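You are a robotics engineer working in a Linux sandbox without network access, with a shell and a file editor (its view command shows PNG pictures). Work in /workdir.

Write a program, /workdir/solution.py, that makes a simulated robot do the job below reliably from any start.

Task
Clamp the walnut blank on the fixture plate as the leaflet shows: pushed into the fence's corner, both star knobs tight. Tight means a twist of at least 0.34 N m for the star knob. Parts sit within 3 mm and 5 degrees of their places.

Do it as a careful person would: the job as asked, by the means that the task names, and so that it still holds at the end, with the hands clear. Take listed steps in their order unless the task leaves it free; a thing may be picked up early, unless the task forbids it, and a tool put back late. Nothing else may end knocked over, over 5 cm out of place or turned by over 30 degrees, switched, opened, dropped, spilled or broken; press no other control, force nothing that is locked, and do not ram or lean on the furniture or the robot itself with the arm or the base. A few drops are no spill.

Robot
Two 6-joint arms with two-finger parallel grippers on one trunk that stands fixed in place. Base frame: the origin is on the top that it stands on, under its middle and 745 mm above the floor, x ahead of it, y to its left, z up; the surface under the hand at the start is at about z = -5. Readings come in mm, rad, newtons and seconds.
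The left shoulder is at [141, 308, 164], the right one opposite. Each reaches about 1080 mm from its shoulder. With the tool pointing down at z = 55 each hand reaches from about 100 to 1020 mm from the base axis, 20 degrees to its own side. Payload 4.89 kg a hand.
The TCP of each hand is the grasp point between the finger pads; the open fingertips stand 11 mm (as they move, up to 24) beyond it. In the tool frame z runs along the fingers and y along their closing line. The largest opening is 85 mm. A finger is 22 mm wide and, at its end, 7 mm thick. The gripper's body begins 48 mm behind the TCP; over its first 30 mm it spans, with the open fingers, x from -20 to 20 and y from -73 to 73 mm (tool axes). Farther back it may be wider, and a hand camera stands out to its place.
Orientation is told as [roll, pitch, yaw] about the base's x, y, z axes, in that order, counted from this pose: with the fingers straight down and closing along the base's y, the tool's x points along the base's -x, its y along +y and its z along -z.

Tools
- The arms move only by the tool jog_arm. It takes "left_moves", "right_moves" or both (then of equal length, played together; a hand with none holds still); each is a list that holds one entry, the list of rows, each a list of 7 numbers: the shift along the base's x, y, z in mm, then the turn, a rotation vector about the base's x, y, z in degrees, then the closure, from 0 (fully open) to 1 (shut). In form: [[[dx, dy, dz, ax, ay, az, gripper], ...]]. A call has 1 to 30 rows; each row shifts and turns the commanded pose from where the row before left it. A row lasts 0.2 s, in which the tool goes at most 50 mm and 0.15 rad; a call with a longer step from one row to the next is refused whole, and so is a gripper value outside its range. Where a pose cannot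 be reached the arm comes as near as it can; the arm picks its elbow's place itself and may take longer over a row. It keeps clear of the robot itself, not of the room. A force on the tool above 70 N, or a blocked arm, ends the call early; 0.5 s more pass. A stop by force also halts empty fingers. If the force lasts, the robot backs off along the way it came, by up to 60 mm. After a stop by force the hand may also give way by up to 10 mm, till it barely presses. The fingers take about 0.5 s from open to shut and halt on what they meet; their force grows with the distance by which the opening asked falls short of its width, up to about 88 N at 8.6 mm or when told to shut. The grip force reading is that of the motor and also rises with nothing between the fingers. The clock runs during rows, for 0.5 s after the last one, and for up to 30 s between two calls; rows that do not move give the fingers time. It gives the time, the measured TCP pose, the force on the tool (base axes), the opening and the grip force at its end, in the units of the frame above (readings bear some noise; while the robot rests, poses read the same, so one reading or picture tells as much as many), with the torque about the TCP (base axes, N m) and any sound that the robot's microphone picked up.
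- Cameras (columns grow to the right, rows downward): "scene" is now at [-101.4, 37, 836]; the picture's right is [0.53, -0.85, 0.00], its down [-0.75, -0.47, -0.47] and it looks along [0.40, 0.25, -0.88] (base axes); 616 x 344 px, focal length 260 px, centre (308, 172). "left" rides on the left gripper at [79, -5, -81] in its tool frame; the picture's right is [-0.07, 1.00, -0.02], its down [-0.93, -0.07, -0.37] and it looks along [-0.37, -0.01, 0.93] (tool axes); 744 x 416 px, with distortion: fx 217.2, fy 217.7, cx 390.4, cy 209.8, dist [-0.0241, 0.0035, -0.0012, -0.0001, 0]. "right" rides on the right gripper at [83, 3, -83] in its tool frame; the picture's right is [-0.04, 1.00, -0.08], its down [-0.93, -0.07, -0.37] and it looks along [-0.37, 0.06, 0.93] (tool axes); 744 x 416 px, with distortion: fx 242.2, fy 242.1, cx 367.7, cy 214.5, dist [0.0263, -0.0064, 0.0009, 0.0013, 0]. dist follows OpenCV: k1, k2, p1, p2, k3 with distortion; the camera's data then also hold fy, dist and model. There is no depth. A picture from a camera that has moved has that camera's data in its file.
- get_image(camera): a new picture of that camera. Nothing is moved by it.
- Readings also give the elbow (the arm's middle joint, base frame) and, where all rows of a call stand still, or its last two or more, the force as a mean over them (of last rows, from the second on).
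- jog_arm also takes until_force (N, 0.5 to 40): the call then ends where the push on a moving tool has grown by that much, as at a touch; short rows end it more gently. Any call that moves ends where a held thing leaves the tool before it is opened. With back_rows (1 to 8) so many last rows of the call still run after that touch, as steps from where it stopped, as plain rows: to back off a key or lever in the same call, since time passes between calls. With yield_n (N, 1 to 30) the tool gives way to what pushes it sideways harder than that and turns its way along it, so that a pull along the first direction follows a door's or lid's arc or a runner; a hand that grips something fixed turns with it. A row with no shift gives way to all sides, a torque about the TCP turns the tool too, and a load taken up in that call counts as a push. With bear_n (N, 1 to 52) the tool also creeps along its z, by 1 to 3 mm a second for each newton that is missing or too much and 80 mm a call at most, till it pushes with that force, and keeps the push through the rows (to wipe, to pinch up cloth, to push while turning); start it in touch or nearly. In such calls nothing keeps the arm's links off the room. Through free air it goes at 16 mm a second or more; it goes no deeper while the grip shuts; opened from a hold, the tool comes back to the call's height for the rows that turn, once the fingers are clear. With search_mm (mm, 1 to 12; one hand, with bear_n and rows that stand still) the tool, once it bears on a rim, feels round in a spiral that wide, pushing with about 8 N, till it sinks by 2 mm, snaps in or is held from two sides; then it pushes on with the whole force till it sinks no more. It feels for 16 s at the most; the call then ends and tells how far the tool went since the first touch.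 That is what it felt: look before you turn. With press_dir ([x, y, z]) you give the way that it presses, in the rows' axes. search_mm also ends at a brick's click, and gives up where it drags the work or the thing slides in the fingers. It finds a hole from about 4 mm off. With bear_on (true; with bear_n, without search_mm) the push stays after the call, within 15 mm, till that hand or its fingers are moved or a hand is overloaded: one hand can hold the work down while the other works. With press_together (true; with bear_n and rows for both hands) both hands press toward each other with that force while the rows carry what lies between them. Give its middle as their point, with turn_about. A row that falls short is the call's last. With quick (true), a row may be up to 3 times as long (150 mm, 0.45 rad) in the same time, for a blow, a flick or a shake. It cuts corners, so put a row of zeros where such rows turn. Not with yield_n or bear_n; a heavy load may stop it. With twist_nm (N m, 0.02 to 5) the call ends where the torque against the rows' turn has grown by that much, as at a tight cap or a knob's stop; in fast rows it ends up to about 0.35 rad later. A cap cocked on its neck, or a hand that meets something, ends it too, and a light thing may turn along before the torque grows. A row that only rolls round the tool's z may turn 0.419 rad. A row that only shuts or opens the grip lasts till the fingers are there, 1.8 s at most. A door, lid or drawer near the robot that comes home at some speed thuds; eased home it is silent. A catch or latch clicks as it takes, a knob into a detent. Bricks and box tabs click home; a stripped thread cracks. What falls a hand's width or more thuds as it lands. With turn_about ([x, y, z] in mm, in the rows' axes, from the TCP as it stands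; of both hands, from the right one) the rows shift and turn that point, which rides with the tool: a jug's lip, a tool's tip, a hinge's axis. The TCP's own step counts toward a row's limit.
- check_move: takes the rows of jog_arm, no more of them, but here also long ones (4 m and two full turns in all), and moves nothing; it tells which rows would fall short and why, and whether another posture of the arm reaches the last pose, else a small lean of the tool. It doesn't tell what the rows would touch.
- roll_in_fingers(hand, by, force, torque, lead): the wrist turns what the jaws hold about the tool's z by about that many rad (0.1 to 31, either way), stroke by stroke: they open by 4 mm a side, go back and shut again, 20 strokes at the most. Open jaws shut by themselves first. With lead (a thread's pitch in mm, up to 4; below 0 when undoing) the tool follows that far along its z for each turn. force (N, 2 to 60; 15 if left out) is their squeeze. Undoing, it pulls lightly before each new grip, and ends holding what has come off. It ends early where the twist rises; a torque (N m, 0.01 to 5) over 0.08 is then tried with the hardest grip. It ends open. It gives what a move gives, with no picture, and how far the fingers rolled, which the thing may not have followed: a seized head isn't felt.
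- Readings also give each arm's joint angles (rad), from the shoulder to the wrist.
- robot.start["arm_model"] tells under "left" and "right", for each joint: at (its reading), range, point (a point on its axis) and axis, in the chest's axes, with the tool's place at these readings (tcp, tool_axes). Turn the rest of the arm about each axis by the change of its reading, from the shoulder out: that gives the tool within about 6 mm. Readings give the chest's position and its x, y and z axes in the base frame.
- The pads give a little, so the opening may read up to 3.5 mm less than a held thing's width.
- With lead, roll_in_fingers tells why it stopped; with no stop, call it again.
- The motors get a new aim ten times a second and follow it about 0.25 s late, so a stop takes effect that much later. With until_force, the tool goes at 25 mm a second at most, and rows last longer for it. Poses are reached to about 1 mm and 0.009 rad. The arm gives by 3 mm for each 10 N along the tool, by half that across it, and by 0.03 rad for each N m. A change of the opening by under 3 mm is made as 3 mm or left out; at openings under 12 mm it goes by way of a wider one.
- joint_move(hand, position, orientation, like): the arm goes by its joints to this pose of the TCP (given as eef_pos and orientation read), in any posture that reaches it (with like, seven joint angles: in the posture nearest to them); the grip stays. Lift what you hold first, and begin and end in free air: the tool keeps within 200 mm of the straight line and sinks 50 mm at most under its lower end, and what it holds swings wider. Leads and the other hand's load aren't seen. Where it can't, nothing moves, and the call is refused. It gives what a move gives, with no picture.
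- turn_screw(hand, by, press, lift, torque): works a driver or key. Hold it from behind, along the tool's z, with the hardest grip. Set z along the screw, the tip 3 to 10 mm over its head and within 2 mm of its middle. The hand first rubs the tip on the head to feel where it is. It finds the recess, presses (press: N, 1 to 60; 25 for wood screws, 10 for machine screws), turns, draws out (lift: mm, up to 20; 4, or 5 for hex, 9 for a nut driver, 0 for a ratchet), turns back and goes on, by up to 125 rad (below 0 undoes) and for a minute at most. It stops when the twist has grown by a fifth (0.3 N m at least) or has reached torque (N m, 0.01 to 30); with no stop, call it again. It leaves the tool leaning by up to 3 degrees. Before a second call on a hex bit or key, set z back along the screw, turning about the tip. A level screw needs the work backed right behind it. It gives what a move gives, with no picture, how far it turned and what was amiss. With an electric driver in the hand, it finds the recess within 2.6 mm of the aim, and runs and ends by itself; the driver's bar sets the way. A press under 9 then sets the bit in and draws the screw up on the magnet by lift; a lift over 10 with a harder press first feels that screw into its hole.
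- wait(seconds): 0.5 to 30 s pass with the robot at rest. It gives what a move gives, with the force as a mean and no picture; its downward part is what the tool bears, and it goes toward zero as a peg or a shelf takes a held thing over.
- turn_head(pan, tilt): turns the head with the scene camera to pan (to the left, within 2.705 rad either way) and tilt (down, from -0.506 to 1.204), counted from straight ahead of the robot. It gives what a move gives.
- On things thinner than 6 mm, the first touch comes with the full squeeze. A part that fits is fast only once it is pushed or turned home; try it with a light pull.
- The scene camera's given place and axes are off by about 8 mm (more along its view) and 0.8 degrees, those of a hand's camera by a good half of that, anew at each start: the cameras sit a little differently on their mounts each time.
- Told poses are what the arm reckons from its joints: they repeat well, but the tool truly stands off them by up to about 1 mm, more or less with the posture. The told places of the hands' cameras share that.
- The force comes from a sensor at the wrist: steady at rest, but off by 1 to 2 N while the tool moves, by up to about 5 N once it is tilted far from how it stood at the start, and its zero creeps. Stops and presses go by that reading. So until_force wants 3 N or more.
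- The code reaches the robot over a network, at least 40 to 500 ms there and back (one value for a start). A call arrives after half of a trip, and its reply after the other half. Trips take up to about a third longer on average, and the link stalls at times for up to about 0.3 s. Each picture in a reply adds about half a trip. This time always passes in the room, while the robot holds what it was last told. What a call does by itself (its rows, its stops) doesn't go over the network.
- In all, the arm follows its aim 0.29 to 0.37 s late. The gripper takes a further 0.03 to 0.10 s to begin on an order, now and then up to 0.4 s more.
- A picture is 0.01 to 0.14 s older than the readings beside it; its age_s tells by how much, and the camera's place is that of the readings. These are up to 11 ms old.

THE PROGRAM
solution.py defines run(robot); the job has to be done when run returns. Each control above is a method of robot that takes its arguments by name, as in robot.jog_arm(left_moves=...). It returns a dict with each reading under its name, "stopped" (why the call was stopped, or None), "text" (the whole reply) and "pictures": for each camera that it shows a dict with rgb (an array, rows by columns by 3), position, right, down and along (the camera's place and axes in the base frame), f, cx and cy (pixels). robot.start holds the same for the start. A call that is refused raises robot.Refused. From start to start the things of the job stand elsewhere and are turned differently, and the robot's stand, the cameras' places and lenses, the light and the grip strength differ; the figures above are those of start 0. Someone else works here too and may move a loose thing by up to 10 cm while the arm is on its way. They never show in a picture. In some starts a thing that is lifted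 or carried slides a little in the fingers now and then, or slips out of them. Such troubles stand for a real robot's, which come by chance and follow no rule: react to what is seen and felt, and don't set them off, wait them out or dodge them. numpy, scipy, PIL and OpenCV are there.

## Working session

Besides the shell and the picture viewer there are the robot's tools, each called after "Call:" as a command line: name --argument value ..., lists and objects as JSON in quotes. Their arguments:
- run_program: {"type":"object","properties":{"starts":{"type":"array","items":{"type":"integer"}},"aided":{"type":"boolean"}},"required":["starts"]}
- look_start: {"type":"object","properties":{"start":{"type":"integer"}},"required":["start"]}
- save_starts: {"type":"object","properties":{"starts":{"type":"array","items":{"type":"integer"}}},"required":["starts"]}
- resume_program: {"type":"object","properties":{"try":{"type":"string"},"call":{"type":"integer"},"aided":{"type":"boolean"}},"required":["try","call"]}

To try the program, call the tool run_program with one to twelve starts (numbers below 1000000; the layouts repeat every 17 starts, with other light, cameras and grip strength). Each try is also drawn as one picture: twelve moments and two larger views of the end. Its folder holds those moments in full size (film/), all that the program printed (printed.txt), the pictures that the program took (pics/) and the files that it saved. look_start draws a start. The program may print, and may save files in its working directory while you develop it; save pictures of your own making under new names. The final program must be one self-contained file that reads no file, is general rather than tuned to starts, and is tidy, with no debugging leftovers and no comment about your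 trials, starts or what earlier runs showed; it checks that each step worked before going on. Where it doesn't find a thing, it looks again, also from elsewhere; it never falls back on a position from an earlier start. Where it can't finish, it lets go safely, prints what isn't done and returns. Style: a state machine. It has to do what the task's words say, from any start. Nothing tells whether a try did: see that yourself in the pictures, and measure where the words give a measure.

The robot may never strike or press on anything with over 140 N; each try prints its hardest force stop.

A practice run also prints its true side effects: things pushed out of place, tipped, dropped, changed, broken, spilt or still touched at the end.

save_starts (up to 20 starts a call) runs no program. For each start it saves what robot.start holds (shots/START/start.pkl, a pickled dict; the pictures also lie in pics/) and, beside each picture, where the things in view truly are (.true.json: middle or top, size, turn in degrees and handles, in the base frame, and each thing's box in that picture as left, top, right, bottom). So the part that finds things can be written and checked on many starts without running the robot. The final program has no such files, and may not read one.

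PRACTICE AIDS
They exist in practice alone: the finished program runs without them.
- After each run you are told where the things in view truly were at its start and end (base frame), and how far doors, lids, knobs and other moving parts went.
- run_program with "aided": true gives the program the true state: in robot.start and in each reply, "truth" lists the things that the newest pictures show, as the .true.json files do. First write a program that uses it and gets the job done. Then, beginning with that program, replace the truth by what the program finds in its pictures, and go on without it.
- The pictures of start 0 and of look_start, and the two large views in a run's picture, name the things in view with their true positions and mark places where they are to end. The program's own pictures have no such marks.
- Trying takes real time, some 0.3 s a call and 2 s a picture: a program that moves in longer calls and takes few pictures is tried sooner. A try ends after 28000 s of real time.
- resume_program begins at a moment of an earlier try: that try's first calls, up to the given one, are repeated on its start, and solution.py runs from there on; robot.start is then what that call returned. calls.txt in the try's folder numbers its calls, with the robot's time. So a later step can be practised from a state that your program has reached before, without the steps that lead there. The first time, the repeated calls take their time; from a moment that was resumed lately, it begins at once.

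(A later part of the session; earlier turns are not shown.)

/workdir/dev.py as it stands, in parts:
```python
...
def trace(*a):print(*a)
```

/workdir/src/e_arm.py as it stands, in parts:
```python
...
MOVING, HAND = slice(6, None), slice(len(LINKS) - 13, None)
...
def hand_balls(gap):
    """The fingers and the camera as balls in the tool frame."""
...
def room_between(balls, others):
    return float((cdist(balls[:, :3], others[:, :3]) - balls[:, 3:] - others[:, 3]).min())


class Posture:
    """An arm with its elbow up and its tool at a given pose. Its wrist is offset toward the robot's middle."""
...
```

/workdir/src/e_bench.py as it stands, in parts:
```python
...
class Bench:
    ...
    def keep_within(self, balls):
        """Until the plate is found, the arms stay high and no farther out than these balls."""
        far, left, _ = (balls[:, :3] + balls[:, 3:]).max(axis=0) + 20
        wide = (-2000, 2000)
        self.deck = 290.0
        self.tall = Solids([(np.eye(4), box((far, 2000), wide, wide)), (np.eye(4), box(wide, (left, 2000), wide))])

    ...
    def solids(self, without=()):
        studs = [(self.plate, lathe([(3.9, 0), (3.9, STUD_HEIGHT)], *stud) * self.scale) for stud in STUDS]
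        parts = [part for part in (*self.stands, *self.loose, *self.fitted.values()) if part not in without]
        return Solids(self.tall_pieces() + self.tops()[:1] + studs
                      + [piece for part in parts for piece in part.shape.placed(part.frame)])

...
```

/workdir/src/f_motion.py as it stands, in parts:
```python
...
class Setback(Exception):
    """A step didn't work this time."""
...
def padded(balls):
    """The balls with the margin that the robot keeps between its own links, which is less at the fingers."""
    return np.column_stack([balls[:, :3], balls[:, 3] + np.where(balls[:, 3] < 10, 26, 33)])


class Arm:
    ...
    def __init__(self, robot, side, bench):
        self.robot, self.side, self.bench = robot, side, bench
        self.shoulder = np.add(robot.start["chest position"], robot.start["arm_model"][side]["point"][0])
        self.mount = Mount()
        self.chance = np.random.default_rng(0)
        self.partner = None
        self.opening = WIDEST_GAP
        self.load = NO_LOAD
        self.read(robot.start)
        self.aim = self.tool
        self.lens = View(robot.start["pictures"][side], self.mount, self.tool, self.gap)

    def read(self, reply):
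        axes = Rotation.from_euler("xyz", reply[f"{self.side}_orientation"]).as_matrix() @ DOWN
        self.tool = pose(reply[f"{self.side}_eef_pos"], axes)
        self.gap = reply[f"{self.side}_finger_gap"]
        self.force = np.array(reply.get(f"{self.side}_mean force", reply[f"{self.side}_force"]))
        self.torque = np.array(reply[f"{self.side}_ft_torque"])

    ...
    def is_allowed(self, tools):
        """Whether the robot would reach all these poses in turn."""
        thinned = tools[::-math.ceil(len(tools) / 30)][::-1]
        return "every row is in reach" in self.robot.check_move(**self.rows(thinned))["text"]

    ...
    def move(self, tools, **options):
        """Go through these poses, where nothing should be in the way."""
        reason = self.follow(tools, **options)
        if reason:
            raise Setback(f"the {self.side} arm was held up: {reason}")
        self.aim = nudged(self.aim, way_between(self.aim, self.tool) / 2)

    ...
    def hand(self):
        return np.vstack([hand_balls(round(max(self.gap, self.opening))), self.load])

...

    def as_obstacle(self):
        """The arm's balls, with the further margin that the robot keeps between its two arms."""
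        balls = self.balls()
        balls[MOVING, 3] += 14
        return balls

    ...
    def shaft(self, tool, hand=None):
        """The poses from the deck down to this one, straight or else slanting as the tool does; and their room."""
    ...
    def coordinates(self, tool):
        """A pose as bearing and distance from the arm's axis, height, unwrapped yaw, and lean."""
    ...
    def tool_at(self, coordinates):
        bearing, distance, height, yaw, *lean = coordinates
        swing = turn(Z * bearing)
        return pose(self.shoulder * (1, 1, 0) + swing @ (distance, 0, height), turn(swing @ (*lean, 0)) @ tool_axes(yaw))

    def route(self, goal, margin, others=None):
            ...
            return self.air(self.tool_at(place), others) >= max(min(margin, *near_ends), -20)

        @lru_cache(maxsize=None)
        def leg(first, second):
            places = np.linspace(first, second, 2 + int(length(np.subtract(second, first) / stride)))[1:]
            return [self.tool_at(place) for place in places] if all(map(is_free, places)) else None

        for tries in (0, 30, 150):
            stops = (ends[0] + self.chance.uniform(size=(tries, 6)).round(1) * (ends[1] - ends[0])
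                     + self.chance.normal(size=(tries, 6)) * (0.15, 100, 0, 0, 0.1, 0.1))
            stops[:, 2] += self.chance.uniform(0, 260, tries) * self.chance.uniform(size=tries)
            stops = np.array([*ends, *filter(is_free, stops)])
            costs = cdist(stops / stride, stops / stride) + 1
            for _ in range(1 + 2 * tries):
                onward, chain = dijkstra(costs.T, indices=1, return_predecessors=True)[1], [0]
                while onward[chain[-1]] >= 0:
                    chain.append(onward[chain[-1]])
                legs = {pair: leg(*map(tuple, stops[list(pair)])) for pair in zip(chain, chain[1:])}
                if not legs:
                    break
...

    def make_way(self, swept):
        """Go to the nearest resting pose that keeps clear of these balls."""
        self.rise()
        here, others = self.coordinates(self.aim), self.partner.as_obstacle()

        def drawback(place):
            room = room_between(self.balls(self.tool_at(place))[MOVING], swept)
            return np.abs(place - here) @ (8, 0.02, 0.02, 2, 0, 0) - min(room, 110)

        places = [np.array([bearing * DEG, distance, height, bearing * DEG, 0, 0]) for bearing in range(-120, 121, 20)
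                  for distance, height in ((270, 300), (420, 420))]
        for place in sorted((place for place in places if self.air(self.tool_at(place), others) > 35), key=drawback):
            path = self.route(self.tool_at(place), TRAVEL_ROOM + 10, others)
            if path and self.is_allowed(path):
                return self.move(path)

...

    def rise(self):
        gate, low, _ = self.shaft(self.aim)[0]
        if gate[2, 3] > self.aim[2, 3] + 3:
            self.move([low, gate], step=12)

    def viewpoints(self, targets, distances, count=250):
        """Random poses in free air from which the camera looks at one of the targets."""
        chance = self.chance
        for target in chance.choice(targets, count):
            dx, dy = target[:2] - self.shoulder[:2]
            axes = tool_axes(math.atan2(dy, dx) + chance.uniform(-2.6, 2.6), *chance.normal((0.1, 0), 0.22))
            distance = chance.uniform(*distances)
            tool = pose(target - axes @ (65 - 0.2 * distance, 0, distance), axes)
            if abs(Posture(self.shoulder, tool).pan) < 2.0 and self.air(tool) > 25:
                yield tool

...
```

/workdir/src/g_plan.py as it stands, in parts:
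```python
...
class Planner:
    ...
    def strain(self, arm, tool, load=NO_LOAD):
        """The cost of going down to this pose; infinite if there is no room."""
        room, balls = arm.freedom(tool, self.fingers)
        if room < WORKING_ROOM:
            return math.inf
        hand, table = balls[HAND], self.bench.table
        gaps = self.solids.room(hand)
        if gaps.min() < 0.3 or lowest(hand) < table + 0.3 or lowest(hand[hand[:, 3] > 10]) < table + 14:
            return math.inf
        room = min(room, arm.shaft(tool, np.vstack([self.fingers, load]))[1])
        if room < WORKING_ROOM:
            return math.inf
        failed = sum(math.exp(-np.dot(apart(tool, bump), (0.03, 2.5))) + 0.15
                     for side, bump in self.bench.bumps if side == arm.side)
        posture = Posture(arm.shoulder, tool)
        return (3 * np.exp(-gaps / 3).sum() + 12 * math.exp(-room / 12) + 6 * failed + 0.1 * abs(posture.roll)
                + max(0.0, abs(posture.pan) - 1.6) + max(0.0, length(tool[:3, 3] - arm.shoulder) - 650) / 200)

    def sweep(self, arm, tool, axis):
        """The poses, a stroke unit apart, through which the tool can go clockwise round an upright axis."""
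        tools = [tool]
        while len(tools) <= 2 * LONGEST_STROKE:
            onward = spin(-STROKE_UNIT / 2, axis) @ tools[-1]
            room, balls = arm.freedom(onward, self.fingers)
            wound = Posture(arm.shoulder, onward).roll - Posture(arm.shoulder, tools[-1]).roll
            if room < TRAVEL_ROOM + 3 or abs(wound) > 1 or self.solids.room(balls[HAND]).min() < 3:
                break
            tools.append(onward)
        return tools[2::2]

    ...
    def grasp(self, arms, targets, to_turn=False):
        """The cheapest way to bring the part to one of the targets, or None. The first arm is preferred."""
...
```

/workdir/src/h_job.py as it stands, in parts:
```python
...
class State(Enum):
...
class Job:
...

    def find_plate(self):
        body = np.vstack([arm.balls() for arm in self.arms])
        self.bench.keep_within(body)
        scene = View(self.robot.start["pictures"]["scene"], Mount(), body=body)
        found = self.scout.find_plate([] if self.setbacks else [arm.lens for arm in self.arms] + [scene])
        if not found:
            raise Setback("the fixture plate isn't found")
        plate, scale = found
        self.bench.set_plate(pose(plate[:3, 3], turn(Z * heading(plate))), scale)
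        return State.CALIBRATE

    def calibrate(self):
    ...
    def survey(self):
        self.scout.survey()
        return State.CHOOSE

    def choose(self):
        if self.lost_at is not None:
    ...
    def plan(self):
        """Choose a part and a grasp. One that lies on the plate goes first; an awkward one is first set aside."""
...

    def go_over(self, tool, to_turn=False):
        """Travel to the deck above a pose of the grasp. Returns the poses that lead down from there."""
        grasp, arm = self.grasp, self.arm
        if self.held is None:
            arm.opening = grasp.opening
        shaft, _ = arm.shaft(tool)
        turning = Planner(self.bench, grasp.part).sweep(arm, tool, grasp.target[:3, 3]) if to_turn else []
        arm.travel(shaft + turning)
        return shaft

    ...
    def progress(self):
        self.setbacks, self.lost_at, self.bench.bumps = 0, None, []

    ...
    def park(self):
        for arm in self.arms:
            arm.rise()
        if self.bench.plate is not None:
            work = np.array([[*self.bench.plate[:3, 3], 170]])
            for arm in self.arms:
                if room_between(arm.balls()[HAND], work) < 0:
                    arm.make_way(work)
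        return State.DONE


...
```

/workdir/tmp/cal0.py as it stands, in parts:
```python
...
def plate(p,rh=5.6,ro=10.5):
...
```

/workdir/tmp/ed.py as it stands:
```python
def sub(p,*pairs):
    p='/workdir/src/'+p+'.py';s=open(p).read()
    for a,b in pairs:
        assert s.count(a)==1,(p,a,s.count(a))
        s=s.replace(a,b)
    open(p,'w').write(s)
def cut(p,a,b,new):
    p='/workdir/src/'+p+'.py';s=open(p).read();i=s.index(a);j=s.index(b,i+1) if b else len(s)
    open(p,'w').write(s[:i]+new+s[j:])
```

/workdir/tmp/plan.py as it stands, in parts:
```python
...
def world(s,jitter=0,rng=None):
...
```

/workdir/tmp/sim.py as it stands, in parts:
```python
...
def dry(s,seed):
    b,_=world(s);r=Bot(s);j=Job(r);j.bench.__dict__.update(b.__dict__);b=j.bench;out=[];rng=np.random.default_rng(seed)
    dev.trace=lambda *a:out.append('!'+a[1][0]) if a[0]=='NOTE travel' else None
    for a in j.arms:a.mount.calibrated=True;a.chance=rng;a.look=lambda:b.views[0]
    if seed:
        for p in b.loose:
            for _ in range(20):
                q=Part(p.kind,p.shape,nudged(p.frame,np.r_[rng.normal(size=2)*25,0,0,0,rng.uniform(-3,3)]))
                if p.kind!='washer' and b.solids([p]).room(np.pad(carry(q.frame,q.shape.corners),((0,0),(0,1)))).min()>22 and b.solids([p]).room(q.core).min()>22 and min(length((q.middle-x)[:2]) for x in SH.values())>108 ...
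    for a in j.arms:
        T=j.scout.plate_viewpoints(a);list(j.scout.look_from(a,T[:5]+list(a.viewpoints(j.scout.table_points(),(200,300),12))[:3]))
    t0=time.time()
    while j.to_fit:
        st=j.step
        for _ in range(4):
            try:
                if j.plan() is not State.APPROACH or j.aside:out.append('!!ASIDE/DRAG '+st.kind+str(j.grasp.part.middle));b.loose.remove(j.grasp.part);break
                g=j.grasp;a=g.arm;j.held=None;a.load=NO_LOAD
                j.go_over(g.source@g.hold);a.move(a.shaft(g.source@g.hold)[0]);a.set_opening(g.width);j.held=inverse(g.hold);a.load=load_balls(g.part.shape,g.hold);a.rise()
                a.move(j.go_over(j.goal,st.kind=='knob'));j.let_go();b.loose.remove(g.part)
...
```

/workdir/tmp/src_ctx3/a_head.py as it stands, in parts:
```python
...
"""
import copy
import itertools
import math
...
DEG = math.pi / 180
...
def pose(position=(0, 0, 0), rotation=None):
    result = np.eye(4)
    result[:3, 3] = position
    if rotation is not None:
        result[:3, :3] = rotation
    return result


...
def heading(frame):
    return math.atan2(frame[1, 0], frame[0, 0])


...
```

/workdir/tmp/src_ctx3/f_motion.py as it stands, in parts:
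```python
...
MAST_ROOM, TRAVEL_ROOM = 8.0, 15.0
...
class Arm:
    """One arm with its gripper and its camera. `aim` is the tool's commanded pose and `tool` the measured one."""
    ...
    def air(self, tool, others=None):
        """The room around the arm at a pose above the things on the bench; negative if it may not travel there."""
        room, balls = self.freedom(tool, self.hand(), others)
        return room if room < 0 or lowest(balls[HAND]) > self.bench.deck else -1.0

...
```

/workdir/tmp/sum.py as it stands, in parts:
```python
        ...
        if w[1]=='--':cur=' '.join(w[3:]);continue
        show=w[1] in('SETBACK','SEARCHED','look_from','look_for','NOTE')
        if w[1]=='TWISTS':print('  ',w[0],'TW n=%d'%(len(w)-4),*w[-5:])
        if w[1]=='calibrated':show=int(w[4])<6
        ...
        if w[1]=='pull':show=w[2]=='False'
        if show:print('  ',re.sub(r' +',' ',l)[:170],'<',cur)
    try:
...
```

```bash
cd /workdir && cat > tmp/a.py <<'E'
import sys;sys.argv=['x']
exec(open('tmp/sim.py').read().split("if __name__=='__main__':\n    from multi")[0])
_r=Arm.route;seen=set()
def route(s,goal,margin,others=None):
    p=_r(s,goal,margin,others)
    key=(s.side,margin==25,others is None,round(s.aim[0,3]))
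    if not p and margin in(18,25) and key not in seen:
        seen.add(key);C=lambda a,t:(a.coordinates(t)*(57,1,1,57,57,57)).round().astype(int)
        print(s.side[0],margin,others is not None,C(s,s.aim),C(s,goal),'air',round(s.air(s.aim,others)),round(s.air(goal,others)),'partner',C(s.partner,s.partner.aim)[:3],round(Posture(s.partner.shoulder,s.partner.aim).pan*57))
    return p
Arm.route=route
for s in(7,10,15):print(s);dry(s,0)
E
./py tmp/a.py | sed 's/  */ /g'
```

```text
7
r 18.0 True [ 63 654 111 55 0 0] [ 70 718 111 53 0 0] air 29 -90 partner [-20 270 300] 10
r 18.0 True [ 60 420 420 60 0 0] [ 83 687 105 64 0 0] air 227 -107 partner [-20 270 300] 10
10
r 18.0 True [ 52 514 118 32 0 0] [ 66 813 116 75 0 0] air 167 -9 partner [-20 420 420] -1
15
r 18.0 True [-119 420 420 -119 0 0] [ 81 716 149 121 -6 14] air 244 -57 partner [-20 420 420] -1
r 18.0 True [ 78 576 267 172 2 10] [ 80 654 125 203 -9 -27] air 72 -48 partner [-20 420 420] -1
r 18.0 False [122 458 186 181 -5 -14] [ 72 663 226 57 15 32] air 41 105 partner [-40 420 420] -21
r 18.0 True [ 99 270 300 99 0 0] [ 74 783 100 23 0 0] air 114 -34 partner [-40 420 420] -21
r 18.0 True [ 80 270 300 80 0 0] [ 95 670 107 134 0 0] air 151 -12 partner [ 20 420 420] 38
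r 18.0 True [ 64 511 128 107 0 0] [ 85 675 128 139 0 0] air 41 -19 partner [-40 420 420] -21
r 18.0 True [ 62 454 112 4 47 29] [ 84 568 123 -40 -29 20] air 84 -24 partner [-60 420 420] -41
r 18.0 True [ 58 566 114 4 0 0] [ 83 679 114 4 0 0] air 49 -66 partner [-80 420 420] -61
r 18.0 True [ 58 567 115 4 13 9] [ 82 679 115 4 16 3] air 70 -31 partner [-80 420 420] -61
r 18.0 True [ 80 566 112 4 0 0] [ 64 654 112 94 0 0] air 48 -42 partner [-40 420 420] -21
r 18.0 True [ 80 420 420 80 0 0] [ 98 554 109 240 15 20] air 118 -26 partner [ 20 420 420] 38
r 18.0 True [ 81 682 108 148 0 0] [ 82 683 108 237 0 0] air 20 -25 partner [-40 420 420] -21
```

```bash
cd /workdir && cat > tmp/e1.py <<'E'
exec(open('/workdir/tmp/ed.py').read())
cut('f_motion','    def make_way(','    def rise(','''    def find_havens(self):
        """List the poses at which the arm can wait while the other one works."""
        tools = [self.tool_at([bearing * DEG, distance, height, bearing * DEG, 0, 0])
                 for bearing in range(-135, 136, 15) for distance, height in ((190, 420), (290, 300), (420, 450))]
        self.havens = [tool for tool in tools if self.air(tool) > 35]
        self.haven_balls = np.array([self.as_obstacle(tool) for tool in self.havens])

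    def room_at_havens(self, balls):
        """How much the arm would have to spare from these balls of the other arm, at each of its havens."""
        own, balls = self.haven_balls.reshape(-1, 4), padded(balls[balls[:, 3] > 4])
        gaps = (cdist(own[:, :3], balls[:, :3]) - balls[:, 3]).min(axis=1) - own[:, 3]
        return gaps.reshape(len(self.havens), -1)[:, MOVING].min(axis=1)

    def make_way(self, work, way, right_of_way=1):
        """Go to a near haven that keeps clear of the balls of the other arm's work, and if it can, of its way."""
        self.rise()
        here = self.coordinates(self.aim)
        drawbacks = (np.abs([self.coordinates(haven) - here for haven in self.havens]) @ (8, 0.02, 0.02, 2, 0, 0)
                     - 3 * np.minimum(self.room_at_havens(work), 45) - np.clip(self.room_at_havens(way), -10, 50))
        for index in np.argsort(drawbacks)[:5]:
            with contextlib.suppress(Setback):
                return self.travel([self.havens[index]], right_of_way=right_of_way)

    def swept(self, tools):
        return np.vstack([self.balls(tool)[MOVING] for tool in tools])

    def travel(self, tools, later=(), right_of_way=2):
        """Go through free air to the first of these poses. The other arm makes way for all, and for the later ones."""
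        for margin in TRAVEL_ROOM + np.array([3, 18, 35]):
            path = self.route(tools[0], margin)
            way = path and self.swept([*path, *tools, *later])
            if path and room_between(padded(way), self.partner.as_obstacle()[MOVING]) < margin:
                if right_of_way:
                    self.partner.make_way(self.swept(tools), way, right_of_way - 1)
                path = self.route(tools[0], margin, self.partner.as_obstacle())
            if path and self.is_allowed(path + tools[1:]):
                return self.move(path, step=28 if len(self.load) else 42)
            trace("NOTE travel", self.side, margin, bool(path), right_of_way)
        self.bench.bumps.append((self.side, min(tools, key=itemgetter((2, 3)))))
        raise Setback(f"the {self.side} arm has no free way")

''')
sub('f_motion',('''    def as_obstacle(self):''','''    def as_obstacle(self, tool=None):'''),("        balls = self.balls()\n","        balls = self.balls(tool)\n"),
("        self.partner = None\n","        self.partner = self.havens = self.haven_balls = None\n"),
("self.air(tool) > 25:","self.air(tool) > 25 and self.has_leave(tool):"),
("    def make_way(self",'''    def has_leave(self, tool):
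        """Whether the other arm can make way for this pose."""
        return self.partner.room_at_havens(self.balls(tool)[MOVING]).max() > TRAVEL_ROOM

    def make_way(self'''))
sub('a_head',("import copy\n","import contextlib\nimport copy\n"))
sub('g_plan',("""        room = min(room, arm.shaft(tool, np.vstack([self.fingers, load]))[1])
        if room < WORKING_ROOM:""","""        (gate, _, _), in_shaft = arm.shaft(tool, np.vstack([self.fingers, load]))
        room = min(room, in_shaft)
        if room < WORKING_ROOM or not (arm.has_leave(tool) and arm.has_leave(gate)):"""),
("""            if room < TRAVEL_ROOM + 3 or abs(wound) > 1 or self.solids.room(balls[HAND]).min() < 3:""","""            if (room < TRAVEL_ROOM + 3 or abs(wound) > 1 or self.solids.room(balls[HAND]).min() < 3
                    or not arm.has_leave(onward)):"""))
sub('h_job',("        self.bench.keep_within(body)\n","        self.bench.keep_within(body)\n        self.find_havens()\n"),
("scale)\n        return State.CALIBRATE","scale)\n        self.find_havens()\n        return State.CALIBRATE"),
("        self.scout.survey()\n","        self.scout.survey()\n        self.find_havens()\n        self.progress()\n"),
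("    def find_plate(self):","    def find_havens(self):\n        for arm in self.arms:\n            arm.find_havens()\n\n    def find_plate(self):"),
("def go_over(self, tool, to_turn=False):","def go_over(self, tool, to_turn=False):"),
("arm.travel(shaft + turning)","arm.travel(shaft + turning, later=arm.shaft(grasp.target @ grasp.hold)[0])"),
("arm.make_way(work)","arm.make_way(work, work)"))
E
python3 tmp/e1.py; sed -i 's/^    if seed:/    j.find_havens()\n    if seed:/' tmp/sim.py;  sed -i 's/^    t0=time.time()$/    t0=time.time();b.bumps=[]/' tmp/sim.py; time ./py tmp/sim.py 0
```

```text
0.0 21s L0/0 L0/0 L2/0 L2/0 L2/0 L3/8 L1/0 L1/0 L3/0 L3/0 L1/0 R7/16 l*7 l*7 l*7 l*7
1.0 20s L0/0 L0/0 L2/0 L2/0 L2/0 L16/35 L1/0 L3/0 L5/0 L5/0 L1/0 L1/0 l*7 l*7 l*7 l*7
2.0 17s L0/0 L1/8 L4/0 L4/16 L2/8 L4/16 L1/0 L1/8 L4/0 L4/0 L3/0 R8/16 l*7 l*7 l*7 l*7
3.0 22s L3/16 L13/35 L3/0 L2/0 L2/0 L2/8 L1/0 L1/0 L7/0 L8/0 L1/0 L2/8 l*7 l*7 l*7 l*7
4.0 29s L0/0 L0/0 L3/0 L3/0 L2/8 L6/0 L1/0 L2/0 L3/0 L3/0 L2/8 L2/0 l*7 l*7 l*7 l*7
5.0 17s L0/0 L0/0 L4/0 L5/0 L2/0 L4/16 L0/0 L12/45 L3/0 L3/0 L1/0 L1/0 l*7 l*7 l*7 l*7
6.0 25s L0/0 R4/8 L5/0 L5/0 L2/8 L13/35 L1/0 R4/0 L5/0 L5/0 L3/0 R4/0 l*7 l*7 l*7 l*7
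7.0 26s R1/0 R1/8 R6/8 !l !l !l !!blank !l !l !l !!blank !l !l !l !!blank !l !l !l !!blank R4/16 R4/0 R1/0 R5/8 R5/0 R5/0 R2/0 !l !l !l !!knob L5/0 r*7 r*7 r*7 r*7
8.0 30s R1/0 R3/16 L5/8 !l !l !l !!blank !l !l !l !!blank !l !l !l !!blank !l !l !l !!blank L1/0 L3/8 L1/0 L1/0 L6/0 L7/0 L1/0 L2/0 l*7 l*7 l*7 l*7
9.0 21s L4/25 R7/16 L7/8 L15/45 L6/25 R7/16 L6/16 L6/25 L7/16 L7/16 L7/25 R8/8 l*2 l*2 r*2 r*2
10.0 15s !l !l !l !!pin R2/0 L1/0 L3/0 R8/0 R1/0 R1/0 R1/0 R2/0 R3/0 R3/0 R1/0 L13/25 r*7 r*7 r*7 r*7
11.0 25s !l !l !l !!pin R3/16 R4/8 L3/0 L7/16 L1/0 L2/0 L1/0 L1/0 L4/0 L4/0 L1/0 L1/0 l*7 l*7 l*7 l*7
12.0 18s L0/0 L0/0 L4/0 L4/0 L2/0 L3/16 L1/0 L1/0 L4/0 L5/0 L3/0 L5/25 l*7 l*7 l*7 l*7
13.0 28s L0/0 L0/0 L3/0 R7/0 R2/0 R4/0 R1/0 R12/8 L5/0 L4/0 L2/0 L2/0 l*7 l*7 l*7 l*7
14.0 19s L0/0 L1/0 L5/0 L2/0 L2/0 L2/8 L1/0 L2/0 L3/0 L3/0 L1/0 L1/0 l*7 l*7 l*7 l*7
15.0 23s R2/0 R1/0 L11/35 R6/0 R2/0 R13/35 R4/0 R4/0 R4/0 R4/0 R5/25 L9/0 r*5 r*7 r*7 r*7
16.0 24s L0/0 L0/0 L2/0 L3/0 L3/8 R6/8 L2/8 R4/0 L6/0 L6/0 L1/0 L2/0 l*7 l*7 l*7 l*7
real	3m24.751s
user	6m36.257s
sys	0m5.504s
```

```bash
cd /workdir && cat > tmp/e1.py <<'E'
exec(open('/workdir/tmp/ed.py').read())
cut('f_motion','    def find_havens(','    def swept(','''    def find_havens(self):
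        """List the poses at which the arm can wait while the other one works, with its balls, the outermost first."""
        outward = math.copysign(DEG, self.shoulder[1])
        tools = [self.tool_at([bearing, distance, height, bearing, 0, 0])
                 for bearing in np.arange(135, -136, -15) * outward
                 for distance, height in ((190, 420), (290, 300), (420, 450))]
        self.havens = [(tool, self.as_obstacle(tool)[MOVING]) for tool in tools if self.air(tool) > 35]

    def has_leave(self, tool):
        """Whether the other arm can make way for this pose."""
        balls = padded(self.balls(tool)[MOVING])
        return any(room_between(balls, others) > TRAVEL_ROOM for _, others in self.partner.havens)

    def make_way(self, work, way, right_of_way=1):
        """Go to a near haven that keeps clear of the balls of the other arm's work, and if it can, of its way."""
        def drawback(haven):
            tool, balls = haven
            return (np.abs(self.coordinates(tool) - self.coordinates(self.aim)) @ (8, 0.02, 0.02, 2, 0, 0)
                    - 3 * min(room_between(work, balls), 45) - np.clip(room_between(way, balls), -10, 50))

        self.rise()
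        for tool, _ in sorted(self.havens, key=drawback)[:5]:
            with contextlib.suppress(Setback):
                return self.travel([tool], right_of_way=right_of_way)

''')
sub('f_motion',("return np.vstack([self.balls(tool)[MOVING] for tool in tools])","return padded(np.vstack([self.balls(tool)[MOVING] for tool in tools]))"),("room_between(padded(way),","room_between(way,"))
E
python3 tmp/e1.py; sed -i 's/for s in(7,10,15)/for s in(7,8,10,11)/' tmp/a.py; ./py tmp/a.py | sed 's/  */ /g'
```

```text
7
l 18.0 False [-30 190 420 -30 0 0] [ -69 191 101 -115 40 38] air 56 27 partner [ 60 604 111] 44
8
l 18.0 False [-43 475 114 -95 6 5] [ -89 241 109 -143 36 26] air 118 23 partner [ 45 290 300] 17
10
l 18.0 True [-15 420 450 -15 0 0] [ -84 635 104 -118 0 0] air 56 -100 partner [134 290 300] 107
11
l 18.0 True [-15 190 420 -15 0 0] [-80 720 102 -99 0 0] air 64 -100 partner [119 290 300] 92
```

```bash
cd /workdir && cat > tmp/e1.py <<'E'
exec(open('/workdir/tmp/ed.py').read())
sub('f_motion',("hand_balls(round(max(self.gap, self.opening)))","hand_balls(round(self.gap if len(self.load) else self.opening))"),
("""            stops = (ends[0] + self.chance.uniform(size=(tries, 6)).round(1) * (ends[1] - ends[0])
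                     + self.chance.normal(size=(tries, 6)) * (0.15, 100, 0, 0, 0.1, 0.1))
            stops[:, 2] += self.chance.uniform(0, 260, tries) * self.chance.uniform(size=tries)
""","""            shares = np.clip(self.chance.normal(self.chance.uniform(-0.4, 1.4, (tries, 1)), 0.3, (tries, 6)), 0, 1)
            stops = self.chance.normal(ends[0] + shares * (ends[1] - ends[0]), (0.15, 100, 0, 0.1, 0.1, 0.1))
            stops[:, 2] += 280 * self.chance.uniform(size=tries) ** 2
"""))
E
python3 tmp/e1.py; ./py tmp/a.py | sed 's/  */ /g'; cat > tmp/b.py <<'E'
import sys;sys.argv=['x']
exec(open('tmp/sim.py').read().split("if __name__=='__main__':\n    from multi")[0])
for s in(7,8):
    b,(L,R)=world(s);p=[p for p in b.loose if p.kind=='blank'][0];print(p.middle,heading(p.frame)*57,b.plate[:3,3],heading(b.plate)*57)
E
./py tmp/b.py
```

```text
7
8
l 18.0 False [-43 475 114 -95 6 5] [ -89 241 109 -143 36 26] air 118 23 partner [ 45 290 300] 17
l 18.0 False [ -89 242 123 -143 36 26] [-50 471 124 -94 31 32] air 22 127 partner [ 45 290 300] 17
10
11
[137.84 262.28  -0.36] -115.41495164716062 [311.09  62.74  10.02] 10.214308916374765
[142.88 238.84   1.84] 36.29014727749624 [344.46  49.24  12.35] -4.996318217046157
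```

View /workdir/runs/019_start15/film.png

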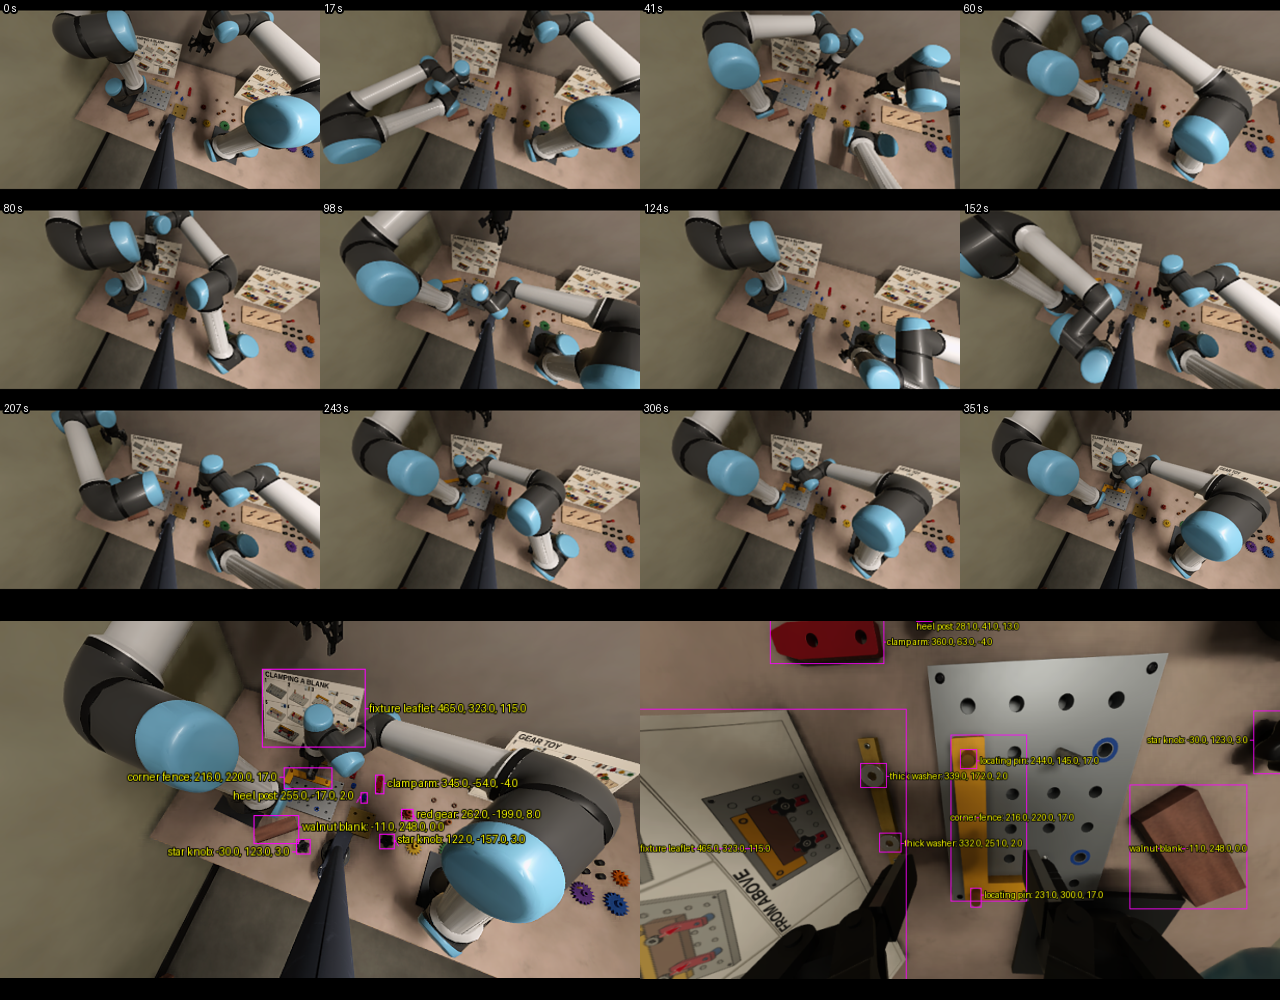

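```bash
cd /workdir && sed -i 's/((190, 420), (290, 300), (420, 450))/((190, 420), (290, 300), (420, 450), (320, 600))/' src/f_motion.py && time ./py tmp/sim.py 0 7 8 9 10 11 15 && ./py tmp/sim.py 1 | grep '!\|[LR][0-9][0-9]'
```

```text
7.0 9s R1/0 R1/0 R5/0 L16/55 R4/16 R4/0 R1/0 R5/8 R5/0 R5/0 R2/0 L3/0 r*7 r*7 r*7 r*7
8.0 9s R1/0 R3/16 L5/8 R5/8 R1/0 L3/8 L1/0 L1/0 L6/0 L7/0 L1/0 L2/0 l*7 l*7 l*7 l*7
9.0 9s L4/25 R7/16 L7/8 L15/45 L6/25 R7/16 L6/16 L6/25 L7/16 L7/16 L7/25 R8/8 l*2 l*2 r*2 r*2
10.0 8s L1/0 R2/0 R3/0 R7/0 R1/0 R1/0 R1/0 R2/0 R3/0 R3/0 R1/0 L13/25 r*7 r*7 r*7 r*7
11.0 8s L1/0 R4/8 L3/0 L7/16 L1/0 L2/0 L1/0 L1/0 L4/0 L4/0 L1/0 L1/0 l*7 l*7 l*7 l*7
15.0 9s !l !l !l R2/0 R1/0 L11/35 R6/0 R2/0 R13/35 R4/0 R4/0 R4/0 R4/0 R5/25 L9/0 r*5 r*7 r*7 r*7
real	0m31.524s
user	0m58.660s
sys	0m0.271s
multiprocessing.pool.RemoteTraceback: 
"""
Traceback (most recent call last):
  File "/workdir/tmp/sim.py", line 33, in dry
    if j.plan() is not State.APPROACH or j.aside:out.append('!!ASIDE/DRAG '+st.kind+str(j.grasp.part.middle));b.loose.remove(j.grasp.part);break
                                                                                                              ~~~~~~~~~~~~~~^^^^^^^^^^^^^^
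ValueError: list.remove(x): x not in list
"""

The above exception was the direct cause of the following exception:

Traceback (most recent call last):
  File "/workdir/tmp/sim.py", line 52, in <module>
    for l in Pool(os.cpu_count()).starmap(dry,[(s,int(A[0])) for s in (map(int,A[1:]) if A[1:] else range(17))],1):print(l)
             ~~~~~~~~~~~~~~~~~~~~~~~~~~~~^^^^^^^^^^^^^^^^^^^^^^^^^^^^^^^^^^^^^^^^^^^^^^^^^^^^^^^^^^^^^^^^^^^^^^^^^
ValueError: list.remove(x): x not in list
```

```bash
cd /workdir && python3 - <<'E'
p='/workdir/tmp/sim.py';s=open(p).read()
s=s.replace("                if j.plan() is not State.APPROACH or j.aside:","                nx=j.plan()\n                if nx is State.LOOK_FOR:out.append(str(j.lost_at.round()));break\n                if nx is not State.APPROACH or j.aside:")
open(p,'w').write(s)
p='/workdir/tmp/sum.py';s=open(p).read()
s=s.replace("'look_for','NOTE')","'look_for','NOTE','examine')").replace("print('  ',w[0],'TW n=%d'%(len(w)-4),*w[-5:])","print('  ',w[0],'TW n=%d'%(len(w)-4),*w[-5:])").replace("        if show:","        if w[1]=='grasp':show=w[-2]=='True' or w[-1]!='5.0'\n        if w[1]=='slide':show='False' in l\n        if show:")
s=s.replace("    try:\n","    print('  ',open(r+'/printed.txt').read().count('is tight'),'tight;',open(r+'/printed.txt').read().count('Not done'),'not done;',L[-2])\n    try:\n")
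open(p,'w').write(s)
E
./build; (for s in 1 2 3; do ./py tmp/sim.py $s; done > tmp/sim.out 2>&1 &)
```

```text
(no output)
```

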